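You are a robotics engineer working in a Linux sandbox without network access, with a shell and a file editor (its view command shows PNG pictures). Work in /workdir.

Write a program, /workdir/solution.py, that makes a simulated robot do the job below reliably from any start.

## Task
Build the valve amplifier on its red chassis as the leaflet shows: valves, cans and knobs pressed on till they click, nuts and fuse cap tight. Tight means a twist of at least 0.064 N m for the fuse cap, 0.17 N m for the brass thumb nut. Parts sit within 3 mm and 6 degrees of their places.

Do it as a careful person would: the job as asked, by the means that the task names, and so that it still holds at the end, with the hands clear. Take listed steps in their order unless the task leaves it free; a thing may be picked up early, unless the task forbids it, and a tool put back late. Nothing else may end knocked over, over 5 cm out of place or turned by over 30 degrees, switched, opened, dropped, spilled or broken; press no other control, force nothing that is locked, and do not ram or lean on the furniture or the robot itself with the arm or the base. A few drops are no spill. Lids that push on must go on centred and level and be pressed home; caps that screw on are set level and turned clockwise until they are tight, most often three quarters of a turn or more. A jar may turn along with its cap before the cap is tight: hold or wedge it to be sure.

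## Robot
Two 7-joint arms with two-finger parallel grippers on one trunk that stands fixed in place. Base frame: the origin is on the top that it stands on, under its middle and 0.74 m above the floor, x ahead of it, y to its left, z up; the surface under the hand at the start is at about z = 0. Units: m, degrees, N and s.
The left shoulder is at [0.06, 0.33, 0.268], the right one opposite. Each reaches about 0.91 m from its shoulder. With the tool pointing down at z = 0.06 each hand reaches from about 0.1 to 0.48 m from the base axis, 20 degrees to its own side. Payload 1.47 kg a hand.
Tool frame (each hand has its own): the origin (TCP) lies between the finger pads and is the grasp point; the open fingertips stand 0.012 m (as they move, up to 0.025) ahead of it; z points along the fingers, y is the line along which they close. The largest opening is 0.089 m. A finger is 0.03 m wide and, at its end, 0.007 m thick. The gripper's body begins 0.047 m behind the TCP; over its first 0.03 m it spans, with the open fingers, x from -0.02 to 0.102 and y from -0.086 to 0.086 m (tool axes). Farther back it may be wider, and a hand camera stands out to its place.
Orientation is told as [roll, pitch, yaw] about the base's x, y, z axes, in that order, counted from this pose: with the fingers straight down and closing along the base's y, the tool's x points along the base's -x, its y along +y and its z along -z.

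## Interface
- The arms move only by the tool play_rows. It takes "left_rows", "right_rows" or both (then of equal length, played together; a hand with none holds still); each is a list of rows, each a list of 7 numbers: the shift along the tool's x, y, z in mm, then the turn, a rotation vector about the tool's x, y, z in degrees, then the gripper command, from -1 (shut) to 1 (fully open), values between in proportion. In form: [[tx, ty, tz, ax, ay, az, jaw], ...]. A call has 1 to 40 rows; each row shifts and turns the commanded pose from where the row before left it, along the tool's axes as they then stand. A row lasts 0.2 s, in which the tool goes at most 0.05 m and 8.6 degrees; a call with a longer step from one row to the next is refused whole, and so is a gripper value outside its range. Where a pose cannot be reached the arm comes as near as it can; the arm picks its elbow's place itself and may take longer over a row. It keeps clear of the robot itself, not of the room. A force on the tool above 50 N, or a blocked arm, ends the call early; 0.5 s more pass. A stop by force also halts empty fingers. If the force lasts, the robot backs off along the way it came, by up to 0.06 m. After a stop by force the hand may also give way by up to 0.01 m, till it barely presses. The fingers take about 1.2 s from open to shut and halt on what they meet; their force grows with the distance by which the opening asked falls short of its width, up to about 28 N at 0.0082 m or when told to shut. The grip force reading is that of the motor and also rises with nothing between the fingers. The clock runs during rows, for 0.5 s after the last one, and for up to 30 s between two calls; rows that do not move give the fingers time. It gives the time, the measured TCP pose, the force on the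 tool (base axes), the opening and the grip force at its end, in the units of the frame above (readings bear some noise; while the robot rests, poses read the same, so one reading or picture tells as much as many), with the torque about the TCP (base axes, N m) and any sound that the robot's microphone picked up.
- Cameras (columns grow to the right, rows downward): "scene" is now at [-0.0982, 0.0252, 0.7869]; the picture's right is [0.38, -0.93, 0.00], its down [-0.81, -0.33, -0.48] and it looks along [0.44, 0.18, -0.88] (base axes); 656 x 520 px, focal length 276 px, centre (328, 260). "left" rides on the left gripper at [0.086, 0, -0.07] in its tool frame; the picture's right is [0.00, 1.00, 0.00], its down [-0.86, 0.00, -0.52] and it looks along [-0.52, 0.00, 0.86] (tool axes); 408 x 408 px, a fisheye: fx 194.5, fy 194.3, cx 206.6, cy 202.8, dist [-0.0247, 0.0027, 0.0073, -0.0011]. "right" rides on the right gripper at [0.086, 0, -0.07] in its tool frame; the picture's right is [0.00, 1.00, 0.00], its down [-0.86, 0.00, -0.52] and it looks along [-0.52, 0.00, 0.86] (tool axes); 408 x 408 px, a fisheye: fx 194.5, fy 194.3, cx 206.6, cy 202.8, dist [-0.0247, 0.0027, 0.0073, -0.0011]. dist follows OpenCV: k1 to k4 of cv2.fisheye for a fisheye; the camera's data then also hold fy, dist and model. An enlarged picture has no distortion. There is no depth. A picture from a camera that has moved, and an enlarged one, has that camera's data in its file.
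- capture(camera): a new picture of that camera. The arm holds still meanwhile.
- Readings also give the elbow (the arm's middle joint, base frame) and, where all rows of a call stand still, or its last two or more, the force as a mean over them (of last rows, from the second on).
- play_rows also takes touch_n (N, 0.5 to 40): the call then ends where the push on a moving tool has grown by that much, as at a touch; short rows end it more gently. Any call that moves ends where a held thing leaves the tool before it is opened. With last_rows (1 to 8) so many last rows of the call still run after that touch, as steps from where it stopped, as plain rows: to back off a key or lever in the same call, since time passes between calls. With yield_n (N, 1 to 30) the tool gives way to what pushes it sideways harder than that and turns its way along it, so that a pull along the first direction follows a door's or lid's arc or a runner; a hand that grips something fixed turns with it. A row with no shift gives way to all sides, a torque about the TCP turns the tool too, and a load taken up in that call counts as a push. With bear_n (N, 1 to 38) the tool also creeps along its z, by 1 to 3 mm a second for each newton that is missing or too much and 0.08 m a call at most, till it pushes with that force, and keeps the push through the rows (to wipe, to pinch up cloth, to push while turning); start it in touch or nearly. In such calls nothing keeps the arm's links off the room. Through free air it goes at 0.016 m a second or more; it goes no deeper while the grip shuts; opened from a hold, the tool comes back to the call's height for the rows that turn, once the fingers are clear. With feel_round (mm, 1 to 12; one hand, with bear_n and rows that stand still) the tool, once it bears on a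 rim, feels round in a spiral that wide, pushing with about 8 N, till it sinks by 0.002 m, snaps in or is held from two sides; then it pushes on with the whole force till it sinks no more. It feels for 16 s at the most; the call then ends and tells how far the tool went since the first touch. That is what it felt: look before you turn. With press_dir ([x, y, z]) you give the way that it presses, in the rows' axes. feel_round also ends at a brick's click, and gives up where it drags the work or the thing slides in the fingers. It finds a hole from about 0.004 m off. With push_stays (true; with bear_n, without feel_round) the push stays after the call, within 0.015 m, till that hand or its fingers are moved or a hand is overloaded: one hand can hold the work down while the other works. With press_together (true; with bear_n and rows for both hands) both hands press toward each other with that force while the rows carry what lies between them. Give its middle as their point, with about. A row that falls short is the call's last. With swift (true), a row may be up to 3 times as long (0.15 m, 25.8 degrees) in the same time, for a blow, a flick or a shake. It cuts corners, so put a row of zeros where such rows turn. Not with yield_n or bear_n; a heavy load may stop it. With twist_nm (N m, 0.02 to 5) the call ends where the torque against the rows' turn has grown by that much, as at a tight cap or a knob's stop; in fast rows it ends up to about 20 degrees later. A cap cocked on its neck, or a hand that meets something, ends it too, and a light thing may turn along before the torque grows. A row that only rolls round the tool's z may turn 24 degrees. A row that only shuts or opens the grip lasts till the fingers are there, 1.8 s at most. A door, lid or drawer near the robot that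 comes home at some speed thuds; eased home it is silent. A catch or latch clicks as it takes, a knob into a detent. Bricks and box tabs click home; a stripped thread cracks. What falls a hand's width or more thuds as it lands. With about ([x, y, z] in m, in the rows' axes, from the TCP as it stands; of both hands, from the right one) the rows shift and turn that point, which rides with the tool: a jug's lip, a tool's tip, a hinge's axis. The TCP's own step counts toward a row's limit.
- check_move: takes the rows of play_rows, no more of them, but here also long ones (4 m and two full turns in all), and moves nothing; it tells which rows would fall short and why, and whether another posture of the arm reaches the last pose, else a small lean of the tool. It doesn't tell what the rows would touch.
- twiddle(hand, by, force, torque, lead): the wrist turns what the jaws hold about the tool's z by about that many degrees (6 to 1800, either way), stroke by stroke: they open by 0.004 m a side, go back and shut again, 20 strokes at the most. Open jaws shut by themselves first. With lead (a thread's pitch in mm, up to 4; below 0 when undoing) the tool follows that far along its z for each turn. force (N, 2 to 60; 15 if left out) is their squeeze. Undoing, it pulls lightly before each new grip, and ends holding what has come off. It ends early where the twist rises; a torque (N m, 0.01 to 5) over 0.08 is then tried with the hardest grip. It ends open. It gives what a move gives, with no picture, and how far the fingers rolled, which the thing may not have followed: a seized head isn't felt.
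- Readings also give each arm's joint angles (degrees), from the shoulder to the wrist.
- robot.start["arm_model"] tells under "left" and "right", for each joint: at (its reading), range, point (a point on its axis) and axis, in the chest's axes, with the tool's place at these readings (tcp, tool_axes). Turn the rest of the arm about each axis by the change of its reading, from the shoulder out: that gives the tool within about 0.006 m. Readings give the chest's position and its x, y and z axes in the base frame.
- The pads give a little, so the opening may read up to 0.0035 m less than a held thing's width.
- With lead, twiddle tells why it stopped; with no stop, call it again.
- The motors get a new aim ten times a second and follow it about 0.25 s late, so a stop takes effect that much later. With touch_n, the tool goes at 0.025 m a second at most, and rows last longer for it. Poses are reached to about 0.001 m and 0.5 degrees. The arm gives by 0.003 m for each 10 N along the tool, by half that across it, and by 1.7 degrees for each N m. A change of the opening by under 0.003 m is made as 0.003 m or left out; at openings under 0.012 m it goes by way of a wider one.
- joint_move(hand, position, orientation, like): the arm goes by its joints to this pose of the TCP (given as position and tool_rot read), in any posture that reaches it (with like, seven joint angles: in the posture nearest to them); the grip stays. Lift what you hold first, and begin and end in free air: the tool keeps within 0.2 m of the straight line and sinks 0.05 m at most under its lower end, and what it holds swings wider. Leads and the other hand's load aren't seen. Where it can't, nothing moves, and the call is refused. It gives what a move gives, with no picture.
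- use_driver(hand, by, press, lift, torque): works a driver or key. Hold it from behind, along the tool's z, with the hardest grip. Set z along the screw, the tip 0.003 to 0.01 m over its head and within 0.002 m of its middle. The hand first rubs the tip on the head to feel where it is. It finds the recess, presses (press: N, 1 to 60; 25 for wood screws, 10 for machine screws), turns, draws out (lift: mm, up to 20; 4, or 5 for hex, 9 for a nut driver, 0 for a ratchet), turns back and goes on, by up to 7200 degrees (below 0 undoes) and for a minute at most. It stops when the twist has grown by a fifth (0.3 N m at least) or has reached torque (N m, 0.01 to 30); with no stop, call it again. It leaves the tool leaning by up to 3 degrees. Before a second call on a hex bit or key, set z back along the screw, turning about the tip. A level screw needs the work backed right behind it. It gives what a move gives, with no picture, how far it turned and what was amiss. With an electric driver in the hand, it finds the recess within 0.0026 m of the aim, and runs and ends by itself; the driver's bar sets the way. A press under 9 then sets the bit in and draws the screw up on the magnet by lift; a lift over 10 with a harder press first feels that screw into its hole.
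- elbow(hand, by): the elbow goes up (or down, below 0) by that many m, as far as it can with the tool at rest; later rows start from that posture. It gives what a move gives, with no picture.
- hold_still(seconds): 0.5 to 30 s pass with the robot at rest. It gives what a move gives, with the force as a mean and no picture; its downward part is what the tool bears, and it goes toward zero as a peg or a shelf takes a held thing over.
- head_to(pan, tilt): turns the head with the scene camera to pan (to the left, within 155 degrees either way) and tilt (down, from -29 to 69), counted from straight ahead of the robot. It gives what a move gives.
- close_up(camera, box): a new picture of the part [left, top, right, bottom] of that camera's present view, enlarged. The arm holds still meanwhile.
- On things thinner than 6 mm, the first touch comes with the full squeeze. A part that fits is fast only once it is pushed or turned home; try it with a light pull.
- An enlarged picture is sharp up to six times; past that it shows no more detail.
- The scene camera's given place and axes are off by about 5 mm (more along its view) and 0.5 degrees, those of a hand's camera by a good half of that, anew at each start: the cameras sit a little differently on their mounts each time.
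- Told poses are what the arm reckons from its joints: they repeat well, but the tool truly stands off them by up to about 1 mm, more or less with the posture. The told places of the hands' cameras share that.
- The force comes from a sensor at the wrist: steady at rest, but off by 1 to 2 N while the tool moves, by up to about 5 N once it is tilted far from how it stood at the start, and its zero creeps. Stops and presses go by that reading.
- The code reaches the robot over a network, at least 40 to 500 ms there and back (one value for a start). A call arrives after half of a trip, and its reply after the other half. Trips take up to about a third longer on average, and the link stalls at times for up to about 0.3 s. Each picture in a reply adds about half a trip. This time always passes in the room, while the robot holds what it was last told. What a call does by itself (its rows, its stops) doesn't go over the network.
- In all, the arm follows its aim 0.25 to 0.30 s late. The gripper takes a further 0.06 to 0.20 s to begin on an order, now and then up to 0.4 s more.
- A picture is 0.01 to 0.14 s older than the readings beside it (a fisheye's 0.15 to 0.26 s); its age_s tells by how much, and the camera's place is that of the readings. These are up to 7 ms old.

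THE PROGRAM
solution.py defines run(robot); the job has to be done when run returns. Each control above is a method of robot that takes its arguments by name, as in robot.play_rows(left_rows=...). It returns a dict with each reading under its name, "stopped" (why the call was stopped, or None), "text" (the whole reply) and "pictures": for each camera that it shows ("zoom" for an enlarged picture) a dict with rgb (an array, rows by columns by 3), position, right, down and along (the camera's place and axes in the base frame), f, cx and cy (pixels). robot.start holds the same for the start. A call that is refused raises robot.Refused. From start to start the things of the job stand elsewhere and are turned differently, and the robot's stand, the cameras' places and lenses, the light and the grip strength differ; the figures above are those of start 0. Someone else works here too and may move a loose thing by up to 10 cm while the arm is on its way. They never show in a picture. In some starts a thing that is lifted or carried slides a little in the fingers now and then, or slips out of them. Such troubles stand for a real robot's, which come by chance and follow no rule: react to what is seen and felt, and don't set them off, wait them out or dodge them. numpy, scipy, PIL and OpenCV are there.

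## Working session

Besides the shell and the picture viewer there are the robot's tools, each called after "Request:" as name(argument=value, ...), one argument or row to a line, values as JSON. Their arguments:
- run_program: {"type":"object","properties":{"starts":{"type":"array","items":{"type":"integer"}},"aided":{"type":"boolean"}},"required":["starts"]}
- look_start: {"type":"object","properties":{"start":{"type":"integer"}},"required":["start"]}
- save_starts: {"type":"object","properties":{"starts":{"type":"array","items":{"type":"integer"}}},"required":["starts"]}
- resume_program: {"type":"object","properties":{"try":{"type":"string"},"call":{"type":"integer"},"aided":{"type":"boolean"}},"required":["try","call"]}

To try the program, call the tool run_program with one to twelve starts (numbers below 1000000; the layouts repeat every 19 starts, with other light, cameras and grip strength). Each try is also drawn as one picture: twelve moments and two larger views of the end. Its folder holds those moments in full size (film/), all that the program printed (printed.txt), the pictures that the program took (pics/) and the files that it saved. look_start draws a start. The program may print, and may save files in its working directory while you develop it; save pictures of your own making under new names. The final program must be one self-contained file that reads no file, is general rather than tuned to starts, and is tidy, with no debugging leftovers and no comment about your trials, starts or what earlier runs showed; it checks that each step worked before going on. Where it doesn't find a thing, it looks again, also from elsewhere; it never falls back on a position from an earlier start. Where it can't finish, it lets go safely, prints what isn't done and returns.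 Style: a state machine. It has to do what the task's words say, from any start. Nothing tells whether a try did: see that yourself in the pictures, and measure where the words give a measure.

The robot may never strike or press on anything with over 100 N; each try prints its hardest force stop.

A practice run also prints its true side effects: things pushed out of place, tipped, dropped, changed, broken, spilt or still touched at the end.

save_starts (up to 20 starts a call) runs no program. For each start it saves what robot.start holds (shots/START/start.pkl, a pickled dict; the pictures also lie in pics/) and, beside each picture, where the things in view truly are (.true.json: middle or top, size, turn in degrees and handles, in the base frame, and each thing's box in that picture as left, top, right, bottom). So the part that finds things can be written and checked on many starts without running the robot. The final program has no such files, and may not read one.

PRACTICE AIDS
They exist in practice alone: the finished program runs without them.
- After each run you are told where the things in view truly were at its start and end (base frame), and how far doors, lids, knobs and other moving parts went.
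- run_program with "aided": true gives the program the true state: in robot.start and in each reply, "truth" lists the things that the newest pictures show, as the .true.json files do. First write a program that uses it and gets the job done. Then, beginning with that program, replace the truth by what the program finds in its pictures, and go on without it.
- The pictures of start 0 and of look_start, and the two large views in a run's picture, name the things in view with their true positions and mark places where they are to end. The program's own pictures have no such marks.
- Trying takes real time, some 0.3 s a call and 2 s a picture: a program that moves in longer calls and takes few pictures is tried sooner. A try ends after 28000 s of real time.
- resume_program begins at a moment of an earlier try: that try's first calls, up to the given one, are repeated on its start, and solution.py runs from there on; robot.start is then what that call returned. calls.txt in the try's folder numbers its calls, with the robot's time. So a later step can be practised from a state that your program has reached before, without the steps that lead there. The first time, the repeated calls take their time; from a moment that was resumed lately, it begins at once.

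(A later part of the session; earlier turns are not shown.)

```bash
cd /workdir; cat dev/src/70_job*
```

```text
# ---------------------------------------------------------------------------------------------- the state machine

class State(Enum):
    """Each state is carried out by the method of Job that has its name, which gives the next state."""
    SURVEY = auto()
    CHOOSE = auto()
    SEARCH = auto()
    INSPECT = auto()
    PICK = auto()
    CLEAR_WAY = auto()
    DECIDE = auto()
    PASS_OVER = auto()
    PUT_DOWN = auto()
    FIT = auto()
    TIGHTEN = auto()
    RECOVER = auto()
    FINISH = auto()
    DONE = auto()


PATIENCE = 8   # setbacks in one step before the job is given up
SURVEYED = (RECTIFIER, POWER_VALVE, SMALL_VALVE, CAN, GUARD, NUT, CAP, KNOB)


class Job:
    def __init__(self, robot):
        self.rig = Rig(robot)
        self.bench = Bench(self.rig.arms.values())
        self.mover = Mover(self.rig, self.bench)
        self.eyes = Eyes(self.rig, self.bench, self.mover)
        self.to_do = list(LEAFLET)
        self.surveyed = False
        self.setbacks = 0
        self.planner = None
        self.part = None              # the loose part that is being gone for
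        self.hand = self.hold = None  # who holds it, and how
        self.last_seen = None         # where a part went missing
        self.places = []              # where a missing part is yet to be looked for

    def run(self):
        state = State.SURVEY
        while state is not State.DONE:
            try:
                state = getattr(self, state.name.lower())()
            except Setback as setback:
                self.setbacks += 1
                print(f"{self.to_do[0].name if self.to_do else 'finish'}: {setback}")
                state = State.RECOVER if self.setbacks < PATIENCE + 4 else State.DONE
        print("Not done: " + ", ".join(step.name for step in self.to_do) if self.to_do else "The amplifier is built.")

    # ------------------------------------------------------------------ holding and letting go

    def take(self, hand, hold):
        self.hand, self.hold = hand, hold
        self.mover.load[hand] = hold.skin()

    def grips(self, hand, width):
        return -0.005 < self.rig.opening(hand) - width < 0.003

    def check_grip(self):
        if not self.grips(self.hand, self.hold.width):
            raise Setback("the part left the fingers")

    def let_go(self):
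        self.rig.grip(self.hand, min(self.hold.width + RELEASE, FULL_OPENING))
        self.mover.load[self.hand], self.hold = NO_POINTS, None

    def step_done(self):
        self.to_do.pop(0)
        self.setbacks, self.planner, self.last_seen, self.places = 0, None, None, []
        return State.CHOOSE

    # ------------------------------------------------------------------ finding

    def survey(self):
        sightings = [self.eyes.find_chassis()]
        for side in SIDES:
            self.eyes.calibrate(nearer_hand(side), sightings)
            self.eyes.survey(side, 0.22, SURVEYED)
        self.bench.loose += self.bench.in_stands(FUSE)
        self.surveyed, self.setbacks = True, 0
        return State.CHOOSE

    def choose(self):
        if not self.to_do:
            return State.FINISH
        step = self.to_do[0]
        if self.planner is None or self.planner.step is not step:
            self.planner = Planner(self.rig, self.bench, self.mover, step.kind, step)
        if step in self.bench.fitted:
            return State.TIGHTEN
        self.part = max((part for part in self.bench.loose if part.kind is step.kind), key=lambda part: part.score, default=None)
        return State.INSPECT if self.part else State.SEARCH

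    def search(self):
        """Looks for a missing part in one more place: near where it was last, then all over, from new sides each time."""
        bench, kind = self.bench, self.to_do[0].kind
        if not self.places:
            if self.last_seen is None:
                bench.mistaken = []
            deck = bench.chassis.at([0, 0, DECK])
            self.places = [(side, 0.22, False) for side in (*SIDES, MIDDLE)] + [(deck, 0.15, True)]
            if self.last_seen is not None:
                self.places.sort(key=lambda place: np.linalg.norm((place[0] - self.last_seen)[:2]))
                self.places.insert(0, (self.last_seen * [1, 1, 0], 0.13, False))
            self.places += [(place, 0.22, False) for place in OUTSKIRTS]
            self.last_seen = None
        middle, half, on_deck = self.places.pop(0)
        self.eyes.survey(middle, half, [kind], 60 * self.setbacks, on_deck)
        if not self.places and not any(part.kind is kind for part in bench.loose):
            raise Setback(f"no {kind.name} was found")
        return State.CHOOSE

    def inspect(self):
        seen = self.eyes.inspect(self.part)
        if seen is None:
            self.last_seen = self.part.centre
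            return State.CHOOSE
        moved, self.part = np.linalg.norm(seen.centre - self.part.centre), seen
        return State.PICK if moved < 0.015 else State.INSPECT

    # ------------------------------------------------------------------ handling

    def pick(self):
        rig, part = self.rig, self.part
        for hand, hold, opening, pose in itertools.islice(self.planner.picks(part), 8):
            rig.jaws[hand] = opening
            hover = lifted(pose, part.skin()[:, 2].max() + 0.012 - placed(finger_points(opening), *pose)[:, 2].min())
            if self.mover.go(hand, hover, [pose, lifted(pose, 0.05)]):
                break
        else:
            return State.CLEAR_WAY
        self.planner.tried_picks.append(pose)
        if short := self.mover.feel_way(hand, pose):
            if short > 0.003:
                raise Setback("the fingers met something on their way to the part")
            rig.shift(hand, MM * UP)
        rig.grip(hand, 0)
        if not self.grips(hand, hold.width):
            raise Setback("the fingers did not close on the part as they should")
        self.bench.loose.remove(part)
        self.take(hand, hold.as_taken(part, *rig.pose(hand)))
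        rig.shift(hand, 0.05 * UP)
        self.check_grip()
        return State.DECIDE

    def clear_way(self):
        """Goes for the neighbour that keeps the fingers from the part, to use it or to put it aside."""
        bench, skin = self.bench, self.part.skin()
        everything = bench.loose
        for other in sorted(everything, key=lambda other: other.distance(skin).min()):
            if other is not self.part and other.distance(skin).min() < 0.05:
                bench.loose = [part for part in everything if part is not other]
                helps = any(self.planner.picks(self.part))
                bench.loose = everything
                if helps and self.setbacks < PATIENCE:
                    if other.kind is not self.part.kind:
                        self.planner = Planner(self.rig, bench, self.mover, other.kind)
                    self.part, self.setbacks = other, self.setbacks + 1
                    return State.INSPECT
        self.part.score = self.part.kind.sure
        raise Setback(f"the fingers cannot get at the {self.part.kind.name}")

    def decide(self):
        fitting = self.planner.fittings(self.hand, self.hold)[0]
        passing = self.planner.passing_costs(self.hand, self.hold[None]).min()
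        if min(fitting, passing) > PUTTING_DOWN + 2 or self.setbacks >= PATIENCE:
            return State.PUT_DOWN
        return State.FIT if fitting <= passing else State.PASS_OVER

    def pass_over(self):
        """The other hand takes the part by its top, so that it can hold it upright."""
        rig, giver, taker = self.rig, self.hand, OTHER[self.hand]
        for hold, poses in itertools.islice(self.planner.handovers(giver, self.hold), 8):
            rig.jaws[taker] = hold.width + 0.024
            axis = poses[giver][1] @ self.hold.axis
            waiting = poses[taker][0] + 0.07 * axis, poses[taker][1]
            if (self.mover.go(giver, poses[giver], [drawn_back(poses[giver], 0.06)])
                    and self.mover.go(taker, waiting, [poses[taker]], meeting=True)):
                break
        else:
            self.planner.rule_out(taker, self.planner.holds[self.planner.passing_costs(giver, self.hold[None]).argmin()])
            raise Setback("the hands found no way to meet")
        self.take(giver, self.eyes.check_hold(giver, self.hold))
        part = self.hold.part(*rig.pose(giver))
        p, R = hold.aimed(poses[taker][1], part)
        rig.move(taker, p + (hold.kind.length / 2 - hold.pad_span()[0] + 0.008) * part.axis, R)
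        if short := self.mover.feel_way(taker, (p, R)):
            if short > 0.004:
                raise Setback("the second hand met something on its way to the part")
            rig.shift(taker, MM * part.axis)
        rig.grip(taker, 0)
        if not self.grips(taker, hold.width):
            raise Setback("the second hand did not get hold of the part")
        self.let_go()
        self.take(taker, hold.as_taken(part, *rig.pose(taker)))
        rig.move(giver, *drawn_back(rig.pose(giver), 0.06))
        self.check_grip()
        return State.DECIDE

    def put_down(self):
        rig, hand = self.rig, self.hand
        for pose in itertools.islice(self.planner.resting_places(hand, self.hold), 12):
            if self.mover.go(hand, lifted(pose, 0.03), [pose]):
                break
        else:
            raise Setback("found nowhere to put the part down")
        self.check_grip()
        self.mover.feel_way(hand, lifted(pose, -0.008))
        self.bench.loose.append(replace(self.hold.part(*rig.pose(hand)), score=self.hold.kind.sure + 1))
        self.let_go()
        rig.shift(hand, 0.05 * UP)
        self.setbacks += 1
        return State.CHOOSE if self.setbacks < PATIENCE else State.FINISH

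    # ------------------------------------------------------------------ fitting

    def fit(self):
        rig, hand, step = self.rig, self.hand, self.planner.step
        above = (step.entry - step.seat) * MM
        self.eyes.check_chassis(hand)
        for pose in self.planner.fittings(hand, self.hold)[1]:
            if self.mover.go(hand, lifted(pose, above + 0.02), [lifted(pose, -0.003)]):
                break
        else:
            self.planner.rule_out(hand, self.hold)
            raise Setback(f"the {hand} hand cannot get to the place")
        self.check_grip()
        self.take(hand, self.eyes.check_hold(hand, self.hold))
        pose = self.hold.aimed(pose[1], self.bench.seated(step))
        self.mover.feel_way(hand, lifted(pose, above + 0.004))
        self.press(step.push, [rig.row(hand)] * 3, feel_round=3 if self.setbacks == 0 else 5)
        if step.kind is GUARD:
            self.swing_onto_studs()
        if not (rig.told("snap") or self.is_fast() if step.clicks else abs(self.above_seat()) < 0.003):
            raise Setback("the part did not go home")
        self.bench.fitted.append(step)
        self.let_go()
        rig.shift(hand, 0.05 * UP)
        return State.TIGHTEN if step.twist else self.step_done()

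    def press(self, force, rows, **options):
        down = [float(v) for v in -UP @ self.rig.pose(self.hand)[1]]
        return self.rig.play({self.hand: rows}, bear_n=force, press_dir=down, **options)

    def above_seat(self):
        return self.hold.part(*self.rig.pose(self.hand)).centre[2] - self.planner.step.seat * MM

    def is_fast(self):
        """Tries the part with a light pull."""
        return self.above_seat() < 0.004 and bool(self.rig.shift(self.hand, 0.004 * UP, touch_n=4))

    def swing_onto_studs(self):
        """With one end on its stud, the guard is swung to and fro about it till the other end drops too."""
        rig, hand = self.rig, self.hand
        for post in POSTS:
            if self.above_seat() > 0.003:
                (p, R), pivot = rig.pose(hand), self.bench.chassis.at([*post, 0])
                turns = rotation(np.outer([0.2, 0.4, 0.6, 0.8, 0.6, 0.4, 0.2, 0, -0.2, -0.4, -0.6, -0.8, -0.4, 0], UP))
                self.press(self.planner.step.push, rig.rows(hand, [(pivot + turn @ (p - pivot), turn @ R) for turn in turns]))

    def tighten(self):
        """Turns the part clockwise stroke by stroke, bearing lightly on it, till the twist has grown enough."""
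        rig, step = self.rig, self.planner.step
        width = 2 * step.kind.radius
        for hand, (p, R), angle in itertools.islice(self.planner.strokes(), 8):
            rig.jaws[hand] = width + RELEASE
            stroke = [(p, rotation(-turn * UP) @ R) for turn in np.linspace(0, angle, 4)]
            if self.mover.go(hand, lifted((p, R), 0.022), stroke):
                break
        else:
            raise Setback("no hand can get at the part to turn it")
        if self.mover.feel_way(hand, (p, R)) > 0.003:
            raise Setback("the fingers met something on their way to the part")
        self.hand, turned = hand, 0
        while turned < 3000:
            rig.grip(hand, 0)
            if not self.grips(hand, width):
                raise Setback("the fingers did not close on the part as they should")
            count = int(np.ceil(angle / 12))
            stopped = self.press(4, [rig.row(hand, turn=(0, 0, angle / count))] * count, twist_nm=step.twist)
            now = (bearing(R[:, 0]) - bearing(rig.pose(hand)[1][:, 0]) + 10) % 360 - 10
            turned += now
            if stopped:
                break
            rig.jaws[hand], count = width + RELEASE, int(now / 23) + 1
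            rig.play({hand: [rig.row(hand)] + [rig.row(hand, turn=(0, 0, -now / count))] * count})
        rig.grip(hand, width + RELEASE)
        rig.shift(hand, 0.04 * UP)
        if not stopped:
            raise Setback("the part does not get tight")
        return self.step_done()

    # ------------------------------------------------------------------ troubles, and the end

    def recover(self):
        """Frees both hands, and goes on from how things stand."""
        rig = self.rig
        if self.hold is not None and not self.grips(self.hand, self.hold.width):
            self.last_seen, self.places = rig.pose(self.hand)[0], []
            self.let_go()
        for hand in sorted(OTHER, key=lambda hand: hand == self.hand):
            if not self.mover.parked(hand):
                self.mover.back_off(hand)
        if self.hold is not None:
            return State.DECIDE
        if self.setbacks >= PATIENCE or not self.to_do:
            return State.FINISH
        return State.CHOOSE if self.surveyed else State.SURVEY

    def finish(self):
        for hand in OTHER:
            self.mover.park(hand)
        return State.DONE


def run(robot):
    Job(robot).run()
```

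```bash
cd /workdir; cat dev/src/20_chassis* dev/src/30_parts* dev/src/40_bench*
```

```text
# ---------------------------------------------------------------------------------------------- the chassis

# mm, in the chassis's own axes: x along the row of sockets, y toward the transformers, z up from the bench
DECK = 45
DIALS = [(-100, -57), (-45, -57), (10, -57)]
POSTS = [(-118, -5), (118, -5)]
CHASSIS_SOLIDS = [("box", 0, 0, 0, DECK, 270, 170), ("box", -87, 55, DECK, 99, 72, 46), ("box", 87, 55, DECK, 99, 72, 46),
                  *[("rod", x, y, DECK, 135, 6) for x, y in POSTS], *[("rod", x, y, 135, 153, 3) for x, y in POSTS],
                  *[("rod", x, y, DECK, 60, 3) for x, y in DIALS], ("rod", 90, -58, DECK, 58, 7),
                  ("rod", 0, 55, DECK, 56, 16), ("rod", 25, -5, DECK, 56, 17), ("rod", 78, -5, DECK, 56, 17),
                  ("rod", -80, -5, DECK, 56, 12), ("rod", -35, -5, DECK, 56, 12)]


@dataclass
class Chassis:
    x: float
    y: float
    yaw: float

    def at(self, local):
        """Base-frame places of points given in the chassis's mm."""
        return np.asarray(local, float) * MM @ rotation(self.yaw * UP).T + [self.x, self.y, 0]

    def solids(self):
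        return [box(self.at([x, y, (low + high) / 2]), np.array([*size, high - low]) * MM, self.yaw) if shape == "box"
                else rod(self.at([x, y, low]), self.at([x, y, high]), size[0] * MM)
                for shape, x, y, low, high, *size in CHASSIS_SOLIDS]

    def updated(self, seen):
        """The pose after a new sighting: halfway to it if it differs no more than sightings do."""
        posts = [(*post, DECK) for post in POSTS]
        if np.linalg.norm(seen.at(posts) - self.at(posts), axis=1).max() > 0.002:
            return seen
        return Chassis((self.x + seen.x) / 2, (self.y + seen.y) / 2, (self.yaw + seen.yaw) / 2)

    def dial_strip(self):
        return self.at([[x, y, DECK] for x in (-135, 45) for y in (-92, -22)])


def lattice(xs, ys, z):
    return np.stack(np.broadcast_arrays(xs[:, None], ys[None, :], z), -1).astype(float)


def resample(picture, error, points):
    """The picture's colours at a lattice of points, and how many pixels inside its frame each of them lies."""
    pixels = project(picture, error, points).astype(np.float32)
    inside = np.minimum(pixels, picture["rgb"].shape[0] - 1 - pixels).min(-1)
    colours = cv2.remap(picture["rgb"].astype(np.float32), pixels, None, cv2.INTER_CUBIC, borderMode=cv2.BORDER_REPLICATE)
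    return np.maximum(colours, 0), inside


def blurred(image, sigma):
    return cv2.GaussianBlur(image.astype(np.float32), (0, 0), sigma)


def disc(radius):
    return cv2.getStructuringElement(cv2.MORPH_ELLIPSE, (2 * radius + 1, 2 * radius + 1))


def dial_pattern(step):
    """A filter for the eleven ticks that are printed round each knob's shaft."""
    span = np.arange(-72, 73) * step
    points = lattice(span, span, 0)[..., None, :]
    along, across = heading(90 + 28.0 * np.arange(-5, 6)), heading(28.0 * np.arange(-5, 6))
    ticks = np.exp(-((np.sum(points * along, -1) - 14.4) / 1.4) ** 4 - (np.sum(points * across, -1) / 0.5) ** 2).sum(-1)
    band = np.abs(np.linalg.norm(points[..., 0, :], axis=-1) - 14.4) < 2.6
    return ((ticks / ticks.sum() - band / band.sum())).astype(np.float32)


DIAL_STEP = 0.25
DIAL_PATTERN = dial_pattern(DIAL_STEP)


def find_dials(picture, error, chassis, turns=(0,)):
    """The dials that show within 2 cm of where they are expected: {number: pixel}."""
    xs, ys = np.arange(-140, 50, DIAL_STEP), np.arange(-97, -17, DIAL_STEP)
    rows = [round((x - xs[0]) / DIAL_STEP) for x, _ in DIALS]
    best, found = 0, {}
    for turn in turns:
        points = replace(chassis, yaw=chassis.yaw + turn).at(lattice(xs, ys, DECK))
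        colours, inside = resample(picture, error, points)
        light = np.log(blurred(colours[..., 1], 0.8) + 8)
        lines = np.tanh(cv2.morphologyEx(light, cv2.MORPH_TOPHAT, disc(4)) / 0.3) * (inside > 0)
        match = cv2.filter2D(lines.astype(np.float32), -1, DIAL_PATTERN, borderType=cv2.BORDER_CONSTANT)
        windows = [match[row - 90:row + 91] for row in rows]
        joint = sum(cv2.dilate(window, disc(4)) for window in windows)
        if joint.max() <= best:
            continue
        best, found = joint.max(), {}
        i, j = np.clip(np.unravel_index(joint.argmax(), joint.shape), 12, np.array(joint.shape) - 13)
        for number, window in enumerate(windows):
            near = window[i - 10:i + 11, j - 10:j + 11]
            if near.max() > 0.15:
                weight = np.maximum(near - 0.7 * near.max(), 0)[..., None]
                row = rows[number] - 90 + i
                centre = (points[row - 10:row + 11, j - 10:j + 11] * weight).sum((0, 1)) / weight.sum()
                found[number] = project(picture, error, centre)
    return found


def fit_chassis(chassis, sightings, cameras, calibrate):
    """The chassis pose that explains the sightings (hand, picture, dials), and the worst miss in metres.
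    With calibrate, the errors in the hand cameras' places are solved for along with it."""
    hands = sorted({hand for hand, _, _ in sightings}) if calibrate else []
    spread = np.array([0.003, 0.003, 0.005, 0.25, 0.25, 0.2])

    def errors_of(values):
        return {hand: camera.error for hand, camera in cameras.items()} | dict(zip(hands, values[3:].reshape(-1, 6) * spread))

    def misses(values):
        errors, guess = errors_of(values), Chassis(*values[:3])
        return [np.array([on_level(picture, errors[hand], pixel, DECK * MM) - guess.at([*DIALS[number], DECK])
                          for number, pixel in dials.items()])[:, :2] for hand, picture, dials in sightings if dials]

    def residuals(values):
        """The arm's own error shifts a whole picture, so that the shape in it counts for more than its place."""
        weighted = [np.r_[miss.mean(0) / 0.0005, (miss - miss.mean(0)).ravel() / 0.00015] for miss in misses(values)]
        return np.concatenate([*weighted, values[3:], [(values[2] - chassis.yaw) / 5]])

    values = least_squares(residuals, np.r_[chassis.x, chassis.y, chassis.yaw, np.zeros(6 * len(hands))], x_scale="jac").x
    for hand, error in errors_of(values).items():
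        cameras[hand].error = error
    return Chassis(*values[:3]), np.abs(np.vstack(misses(values))).max()


# ---------------------------------------------------------------------------------------------- the parts

# ranges of lightness, yellowness and redness (see tones and likeness), counted from those of the wooden bench top
COLOURS = {"wood": ((-1.0, 9), (-0.15, 0.17), (-0.16, 0.09)), "mat": ((-2.6, -0.5), (-9, -0.46), (-0.3, 0.03)),
           "green": ((-9, 9), (-9, 0.0), (-9, -0.33)), "dark": ((-9, -1.05), (-0.54, 0.7), (-0.3, 0.14)),
           "steel": ((-1.1, 9), (-0.47, -0.15), (-0.1, 0.1)), "cream": ((-0.7, 9), (-0.38, -0.1), (-0.12, 0.04)),
           "brown": ((-1.3, 9), (-0.3, 9), (0.1, 0.33)), "brass": ((-9, 9), (0.14, 9), (-9, -0.07)),
           "red": ((-9, 9), (-9, 9), (0.25, 9))}
COLOUR_RANGES = np.array(list(COLOURS.values()), np.float32)
BOARD = 0.009   # the height of the boards that the parts are laid out on


def spread_over(weights, count):
    """Indices of that many samples, spread evenly by weight."""
    sums = np.cumsum(weights, dtype=float)
    return np.searchsorted(sums, (np.arange(count) + 0.5) / count * sums[-1])


@dataclass(frozen=True, eq=False)
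class Round:
    """A kind of round part. Its profile runs from the middle of its foot to the middle of its top, each corner as
    (radius in mm, height in mm, colour of the face that ends there, whether the corner shows as a line)."""
    name: str
    colour: str
    profile: tuple
    rests: tuple   # the tilts at which it may come to rest
    sure: float    # the agreement with the pictures from which it counts as found
    doubt: float = 0.0   # how much more it takes if it seems to stand on end, as then it looks like many a thing

    @cached_property
    def corners(self):
        corners = np.array([(0, 0)] + [corner[:2] for corner in self.profile]) * MM
        return corners - [0, corners[:, 1].max() / 2]

    @cached_property
    def radius(self):
        return self.corners[:, 0].max()

    @cached_property
    def length(self):
        return 2 * self.corners[:, 1].max()

    def radius_at(self, z):
        return np.interp(z, self.corners[:, 1] + 1e-7 * np.arange(len(self.corners)), self.corners[:, 0], -1, -1)

    def underside(self, axes):
        """For each axis, the lowest points of the profile's corners and the two flanks, counted from the centre."""
        down = unit(axes * axes[:, 2:] - UP)[:, None]
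        flank = self.radius * np.cross(down, axes[:, None])
        return np.hstack([self.corners[:, :1] * down + self.corners[:, 1:] * axes[:, None], flank, -flank])

    def solids(self, centre, axis):
        return [rod(centre + low * axis, centre + high * axis, max(a, b))
                for (a, low), (b, high) in itertools.pairwise(self.corners) if high - low > MM]

    def struck(self, points, direction):
        """Whether rays from the points pass through it."""
        path = points[:, None] + np.arange(0.5 * MM, self.length + self.radius, 0.7 * MM)[:, None] * direction
        return (np.hypot(path[..., 0], path[..., 1]) < self.radius_at(path[..., 2]) - 0.25 * MM).any(1)

    def aspect(self, slant):
        """Even samples of the lines and faces that show to an eye in the x-z plane, at the slant from the axis:
        points on the lines, the ways across them, which of them are outline, points on faces, their colours."""
        eye = rotation([0, slant, 0]) @ UP
        ring = heading(np.arange(1.0, 360, 2))
        steps = np.diff(self.corners, axis=0)
        normals = [n * ring - m * UP for m, n in unit(steps)]
        lines, faces = [], []
        for k, (_, _, colour, sharp) in enumerate(self.profile):
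            radius, z = np.linspace(*self.corners[k:k + 2], 2 * int(np.linalg.norm(steps[k]) / MM) + 3)[1::2].T
            length = np.linalg.norm(steps[k]) / len(z)
            points = radius[:, None, None] * ring + z[:, None, None] * UP
            facing = normals[k] @ eye
            if colour:
                area = radius[:, None] * length * np.maximum(facing, 0)
                faces.append(np.c_[area.ravel(), points.reshape(-1, 3), np.full(area.size, list(COLOURS).index(colour))])
            for j in np.flatnonzero((facing * np.roll(facing, 1) < 0)):
                tangent = unit(steps[k, 0] * ring[j] + steps[k, 1] * UP) * length
                lines.append(np.c_[points[:, j], np.tile([*tangent, *normals[k][j]], (len(z), 1))])
            if k + 1 < len(steps):
                beyond, (radius, z) = normals[k + 1] @ eye, self.corners[k + 1]
                shows = (facing * beyond < 0) | (bool(sharp) & (np.maximum(facing, beyond) > 0))
                lines.append(np.c_[radius * ring + z * UP, np.cross(UP, ring) * radius * np.radians(2),
                                   normals[k] + normals[k + 1]][shows])
        points, tangents, outward = np.split(np.vstack(lines), 3, 1)
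        across = np.cross(tangents, eye)
        chosen = spread_over(np.linalg.norm(across, axis=1) * ~self.struck(points, eye), 72)
        points, across = points[chosen], unit(across[chosen] * np.sum(across * outward, 1)[chosen, None])
        outline = ~self.struck(points + MM * across - self.radius * eye, eye) & ~self.struck(points + MM * across, -eye)
        faces = np.vstack(faces)
        faces = faces[spread_over(faces[:, 0], 401)]
        faces = faces[spread_over(~self.struck(faces[:, 1:4], eye), 48)]
        return np.float32(points), np.float32(across), outline, np.float32(faces[:, 1:4]), faces[:, 4].astype(int)

    @cached_property
    def aspects(self):
        return [np.array(column) for column in zip(*(self.aspect(slant) for slant in np.arange(2, 181, 4)))]

    def showing(self, axes, toward):
        """For each pose, its own axes and its aspect to an eye in the given direction."""
        slant = (angle_between(axes, toward) / 4.001).astype(int)
        return frame(axes, toward + 1e-6), [column[slant] for column in self.aspects]


@dataclass(frozen=True, eq=False)
class Plate:
    """A kind of flat thing, with its axis along its x. All in mm, and counted from its centre."""
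    name: str
    colour: str
    size: tuple
    rim: float           # the width of its wooden rim
    holes: tuple = ()    # x, y, radius
    stands: tuple = ()   # x, y, radius, top
    blocks: tuple = ()   # x, y, length, width, top
    sure: float = 1.3
    rests = (90,)
    doubt = 0.0

    @property
    def length(self):
        return self.size[0] * MM

    @property
    def radius(self):
        return self.size[1] * MM / 2

    def underside(self, axes):
        return np.linspace(-0.4, 0.4, 5)[:, None] * self.length * axes[:, None] - self.size[2] * MM / 2 * UP

    def axes(self, axis):
        return frame(UP - axis * axis[..., 2:], axis)

    def solids(self, centre, axis):
        axes = self.axes(axis)
        return ([Solid(centre, axes, np.array(self.size) * MM / 2)]
                + [rod(centre + axes @ [x, y, 0] * MM, centre + axes @ [x, y, top] * MM, radius * MM)
                   for x, y, radius, top in self.stands]
                + [Solid(centre + axes @ [x, y, top / 2] * MM, axes, np.array([*size, top]) * MM / 2)
                   for x, y, *size, top in self.blocks])

    @cached_property
    def aspect(self):
        half = np.array(self.size) / 2 - [self.rim, self.rim, 0]
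        sides, ring = heading(np.arange(4) * 90.0), heading(np.arange(0, 360, 30.0))
        lines = [[*((side + along * np.cross(UP, side) + UP) * half), *side, 1] for side in sides
                 for along in np.linspace(-0.9, 0.9, int(np.abs(np.cross(UP, side)) @ half / 5) + 4)]
        lines += [[*(radius * way + [x, y, top]), *way, 0] for way in ring
                  for x, y, radius, top in self.stands + tuple((*hole, half[2]) for hole in self.holes)]
        faces = [[x * half[0], y * half[1], half[2], list(COLOURS).index(self.colour)]
                 for x in np.linspace(-0.95, 0.95, 12) for y in (-0.8, -0.6, 0.6, 0.8)]
        faces += [[*(0.8 * radius * way + [x, y, top]), list(COLOURS).index("wood")]
                  for x, y, radius, top in self.stands for way in ring]
        lines, faces = np.float32(lines), np.float32(faces)
        return lines[:, :3] * MM, lines[:, 3:6], lines[:, 6] > 0, faces[:, :3] * MM, faces[:, 3].astype(int)

    def showing(self, axes, toward):
        return self.axes(axes), self.aspect


def valve(name, base, radius, length):
    """A valve with a base that is 1.2 mm wider all round than its glass."""
    pins = (9.5, 0, "steel", 0), (9.5, 11.5, "steel", 0)
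    foot = (radius, 11.5, base, 1), (radius, 28.5, base, 1), (radius - 1.2, 28.5, base, 0)
    glass = (radius - 1.2, length - 13.5, "dark", 0), (radius - 4, length - 6.5, "dark", 0), (0, length, "dark", 0)
    return Round(name, "dark", pins + foot + glass, (90, 0), 0.78, 0.15)


RECTIFIER = valve("rectifier", "brown", 14.7, 71)
POWER_VALVE = valve("power valve", "dark", 15.6, 83)
SMALL_VALVE = Round("small valve", "dark", ((6, 0, "steel", 0), (6, 7, "steel", 0), (10.3, 7, "dark", 1), (10.3, 44, "dark", 0),
                                            (7.5, 50, "dark", 0), (0, 56, "dark", 0)), (90, 0), 0.88, 0.5)
CAN = Round("screening can", "steel", ((12.5, 0, None, 1), (14.2, 0, None, 1), (14.2, 63, "steel", 1), (5.5, 63, None, 1),
                                       (0, 63, None, 0)), (90, 0, 180), 1.15, 0.15)
CAP = Round("fuse cap", "dark", ((7, 0, "dark", 1), (11, 0, "dark", 1), (11, 12, "dark", 0), (11.5, 12.5, "dark", 0),
                                 (11.5, 32, "dark", 1), (0, 32, "dark", 0)), (90, 0, 180), 1.3)
KNOB = Round("knob", "cream", ((3.3, 0, "dark", 1), (11.5, 0, "cream", 1), (11.5, 12, "cream", 0), (10.3, 19, "cream", 1),
                               (8.3, 19, "cream", 1), (0, 19, "steel", 0)), (0, 30, 90, 180), 1.2)
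NUT = Round("thumb nut", "brass", ((3, 0, "dark", 1), (6, 0, "brass", 1), (6, 4, "brass", 0), (12, 4, "brass", 1),
                                   (12, 14, "brass", 1), (3, 14, "brass", 1), (0, 14, "dark", 0)), (0, 25, 50, 90, 180), 1.2)
FUSE = Round("fuse", "steel", ((3.1, 0, "steel", 1), (3.1, 6, "steel", 1), (3.1, 26, None, 1), (3.1, 32, "steel", 1),
                               (0, 32, "steel", 0)), (90, 0), 0.8)
GUARD = Plate("valve guard", "steel", (260, 38, 6), 0,
              holes=(*((27 * k, 0, 7.9) for k in range(-3, 4)), (-118, 0, 3.5), (118, 0, 3.5)))
VALVE_BOARD = Plate("valve board", "mat", (216, 260, 9), 5, blocks=((75, -84, 50, 8, 12.5), (75, 84, 50, 8, 12.5)),
                    stands=((-70, 80, 11, 17.5), (5, 80, 17.3, 17.5), (5, 0, 17.3, 17.5), (5, -80, 17.3, 17.5)))
CAN_BOARD = Plate("can board", "mat", (216, 206, 9), 5, stands=((0, 0, 13.7, 16.5), (0, -75, 13.7, 16.5)))
LEAD_BOARD = Plate("lead board", "steel", (248, 248, 9), 5, blocks=((0, 0, 200, 200, 12),), sure=1.0)
BOARDS = (VALVE_BOARD, CAN_BOARD, LEAD_BOARD)


@dataclass(eq=False)
class Part:
    kind: Round | Plate
    centre: np.ndarray
    axis: np.ndarray   # from its foot to its top
    score: float = 0.0

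    def solids(self):
        return self.kind.solids(self.centre, self.axis)

    def skin(self, step=0.005):
        return np.vstack([solid.surface(step) for solid in self.solids()])

    def distance(self, points):
        return clearance(points, self.solids())
# ---------------------------------------------------------------------------------------------- the job

@dataclass(frozen=True, eq=False)
class Step:
    """One part to be fitted. Heights are those of the part's centre, in mm."""
    name: str
    kind: Round | Plate
    site: tuple         # on the chassis
    entry: float        # the greatest height at which the part can meet something
    seat: float         # its height when it is home, or for a screwed part when its thread starts
    push: float         # N
    clicks: bool = False
    twist: float = 0.0  # N m, with a margin over what counts as tight


LEAFLET = (Step("rectifier", RECTIFIER, (0, 55.5), 92, 82, 28, clicks=True),
           Step("first power valve", POWER_VALVE, (24.5, -5), 98, 88, 28, clicks=True),
           Step("second power valve", POWER_VALVE, (78, -5), 98, 88, 28, clicks=True),
           Step("first small valve", SMALL_VALVE, (-80, -5), 83, 75, 28, clicks=True),
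           Step("second small valve", SMALL_VALVE, (-35, -5), 83, 75, 28, clicks=True),
           Step("first can", CAN, (-80, -5), 137, 80, 28, clicks=True),
           Step("second can", CAN, (-35, -5), 137, 80, 28, clicks=True),
           Step("guard", GUARD, (0, -5), 156, 138, 6),
           Step("first nut", NUT, POSTS[0], 160, 154, 8, twist=0.25),
           Step("second nut", NUT, POSTS[1], 160, 154, 8, twist=0.25),
           Step("fuse", FUSE, (90, -58), 74, 61, 8),
           Step("fuse cap", CAP, (90, -58), 93, 69, 8, twist=0.1),
           *(Step(f"{name} knob", KNOB, site, 70, 58, 32, clicks=True) for name, site in zip(("gain", "tone", "volume"), DIALS)))

BACK_WALL = box([0.75, 0, 0.5], [0.3, 3, 1])


class Bench:
    """What is known to stand on the bench."""

    def __init__(self, arms):
        self.columns = [rod([0, 0, 0], [0, 0, 0.04], 0.06), MAST, *(arm.column() for arm in arms)]
        self.chassis = self.leaflet = self.cloth = None
        self.boards = {}
        self.loose = []
        self.mistaken = []   # parts that a close look did not bear out
        self.fitted = []     # the steps whose parts stand in their places

    def seated(self, step):
        axis = heading(self.chassis.yaw) if step.kind is GUARD else UP
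        return Part(step.kind, self.chassis.at([*step.site, step.seat]), axis)

    def needed(self, kind):
        return sum(step.kind is kind for step in LEAFLET if step not in self.fitted)

    def tall_solids(self, but=None):
        """The robot's columns, the leaflet and the amplifier; room for them all over if they are yet to be found."""
        solids = [*self.columns, self.leaflet or box([0.6, 0.19, 0.135], [0.28, 0.5, 0.27])]
        if self.chassis is None:
            return solids + [box([0.3, 0.2, 0.08], [0.4, 0.7, 0.16])]
        fitted = [self.seated(step) for step in self.fitted if step is not but]
        return solids + self.chassis.solids() + [solid for part in fitted for solid in part.solids()]

    def solids(self, but=None):
        """Everything, but for one loose part or the part of one step."""
        things = [*self.boards.values(), *(part for part in self.loose if part is not but)]
        return [BACK_WALL, *self.tall_solids(but), *(solid for thing in things for solid in thing.solids()),
                *filter(None, [self.cloth])]

    def in_stands(self, kind):
        """The places on the boards in which a part of the kind may have been left standing."""
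        board, stands, foot = {FUSE: (VALVE_BOARD, slice(0, 1), 0.009), RECTIFIER: (VALVE_BOARD, slice(1, 4), 0.011),
                               POWER_VALVE: (VALVE_BOARD, slice(1, 4), 0.011),
                               SMALL_VALVE: (CAN_BOARD, slice(0, 2), 0.013)}.get(kind, (None, None, None))
        if board not in self.boards:
            return []
        return [Part(kind, stand.centre * [1, 1, 0] + (foot + kind.length / 2) * UP, UP, kind.sure)
                for stand in self.boards[board].solids()[1:][stands]]

    def note_boards(self, patch):
        self.cloth = patch.cloth() or self.cloth
        for kind in BOARDS:
            board = patch.candidates(kind)[0]
            if board.score > kind.sure:
                self.boards[kind] = Part(kind, board.centre * [1, 1, 0] + BOARD / 2 * UP, heading(bearing(board.axis)))

    def on_deck(self, point):
        return self.chassis.solids()[0].distance(point * [1, 1, 0] + 0.02 * UP) < 0

    def patch(self, views, middle, half, on_deck=False):
        body, *fixtures = self.chassis.solids()
        if on_deck:
            return Patch(views, middle, half, [body], fixtures[:2] + self.columns)
        boards = [solid for board in self.boards.values() for solid in board.solids() if solid.half[1] > 0.05]
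        return Patch(views, middle, half, boards, [body] + self.columns)

    def note_parts(self, patch, kinds):
        """Replaces what is known of these kinds in a patch of the bench by what it shows."""
        found = []
        for kind in kinds:
            expected = [part for part in self.loose + self.in_stands(kind) if part.kind is kind and patch.holds(part)]
            found += patch.candidates(kind, expected)
        found = [part for part in found if not any(part.kind is other.kind and overlap(part, other) for other in self.mistaken)]
        kept = [part for part in self.loose if not (part.kind in kinds and patch.holds(part))]
        self.loose = []
        for part in sorted(found + kept, key=lambda part: part.kind.sure - part.score):
            alike = sum(other.kind is part.kind and other not in kept for other in self.loose)
            if (part.score >= part.kind.sure and (part in kept or alike < self.needed(part.kind))
                    and not any(overlap(part, other) for other in self.loose)):
                self.loose.append(part)

    def note_again(self, part, found):
        """Replaces a part by the best of those that a close look found near it, and gives that; or None."""
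        self.loose = [other for other in self.loose if other is not part]
        for seen in found:
            if seen.score > seen.kind.sure and (overlap(seen, part) or not any(overlap(seen, other) for other in self.loose)):
                self.loose.append(seen)
                return seen
        self.mistaken.append(part)
        return None


def overlap(a, b):
    """Whether two parts take up the same room, so that they cannot both be there."""
    def core(part):
        return part.centre + np.linspace(-0.4, 0.4, 9)[:, None] * part.kind.length * part.axis

    return min(a.distance(core(b)).min(), b.distance(core(a)).min()) < 0.002
```

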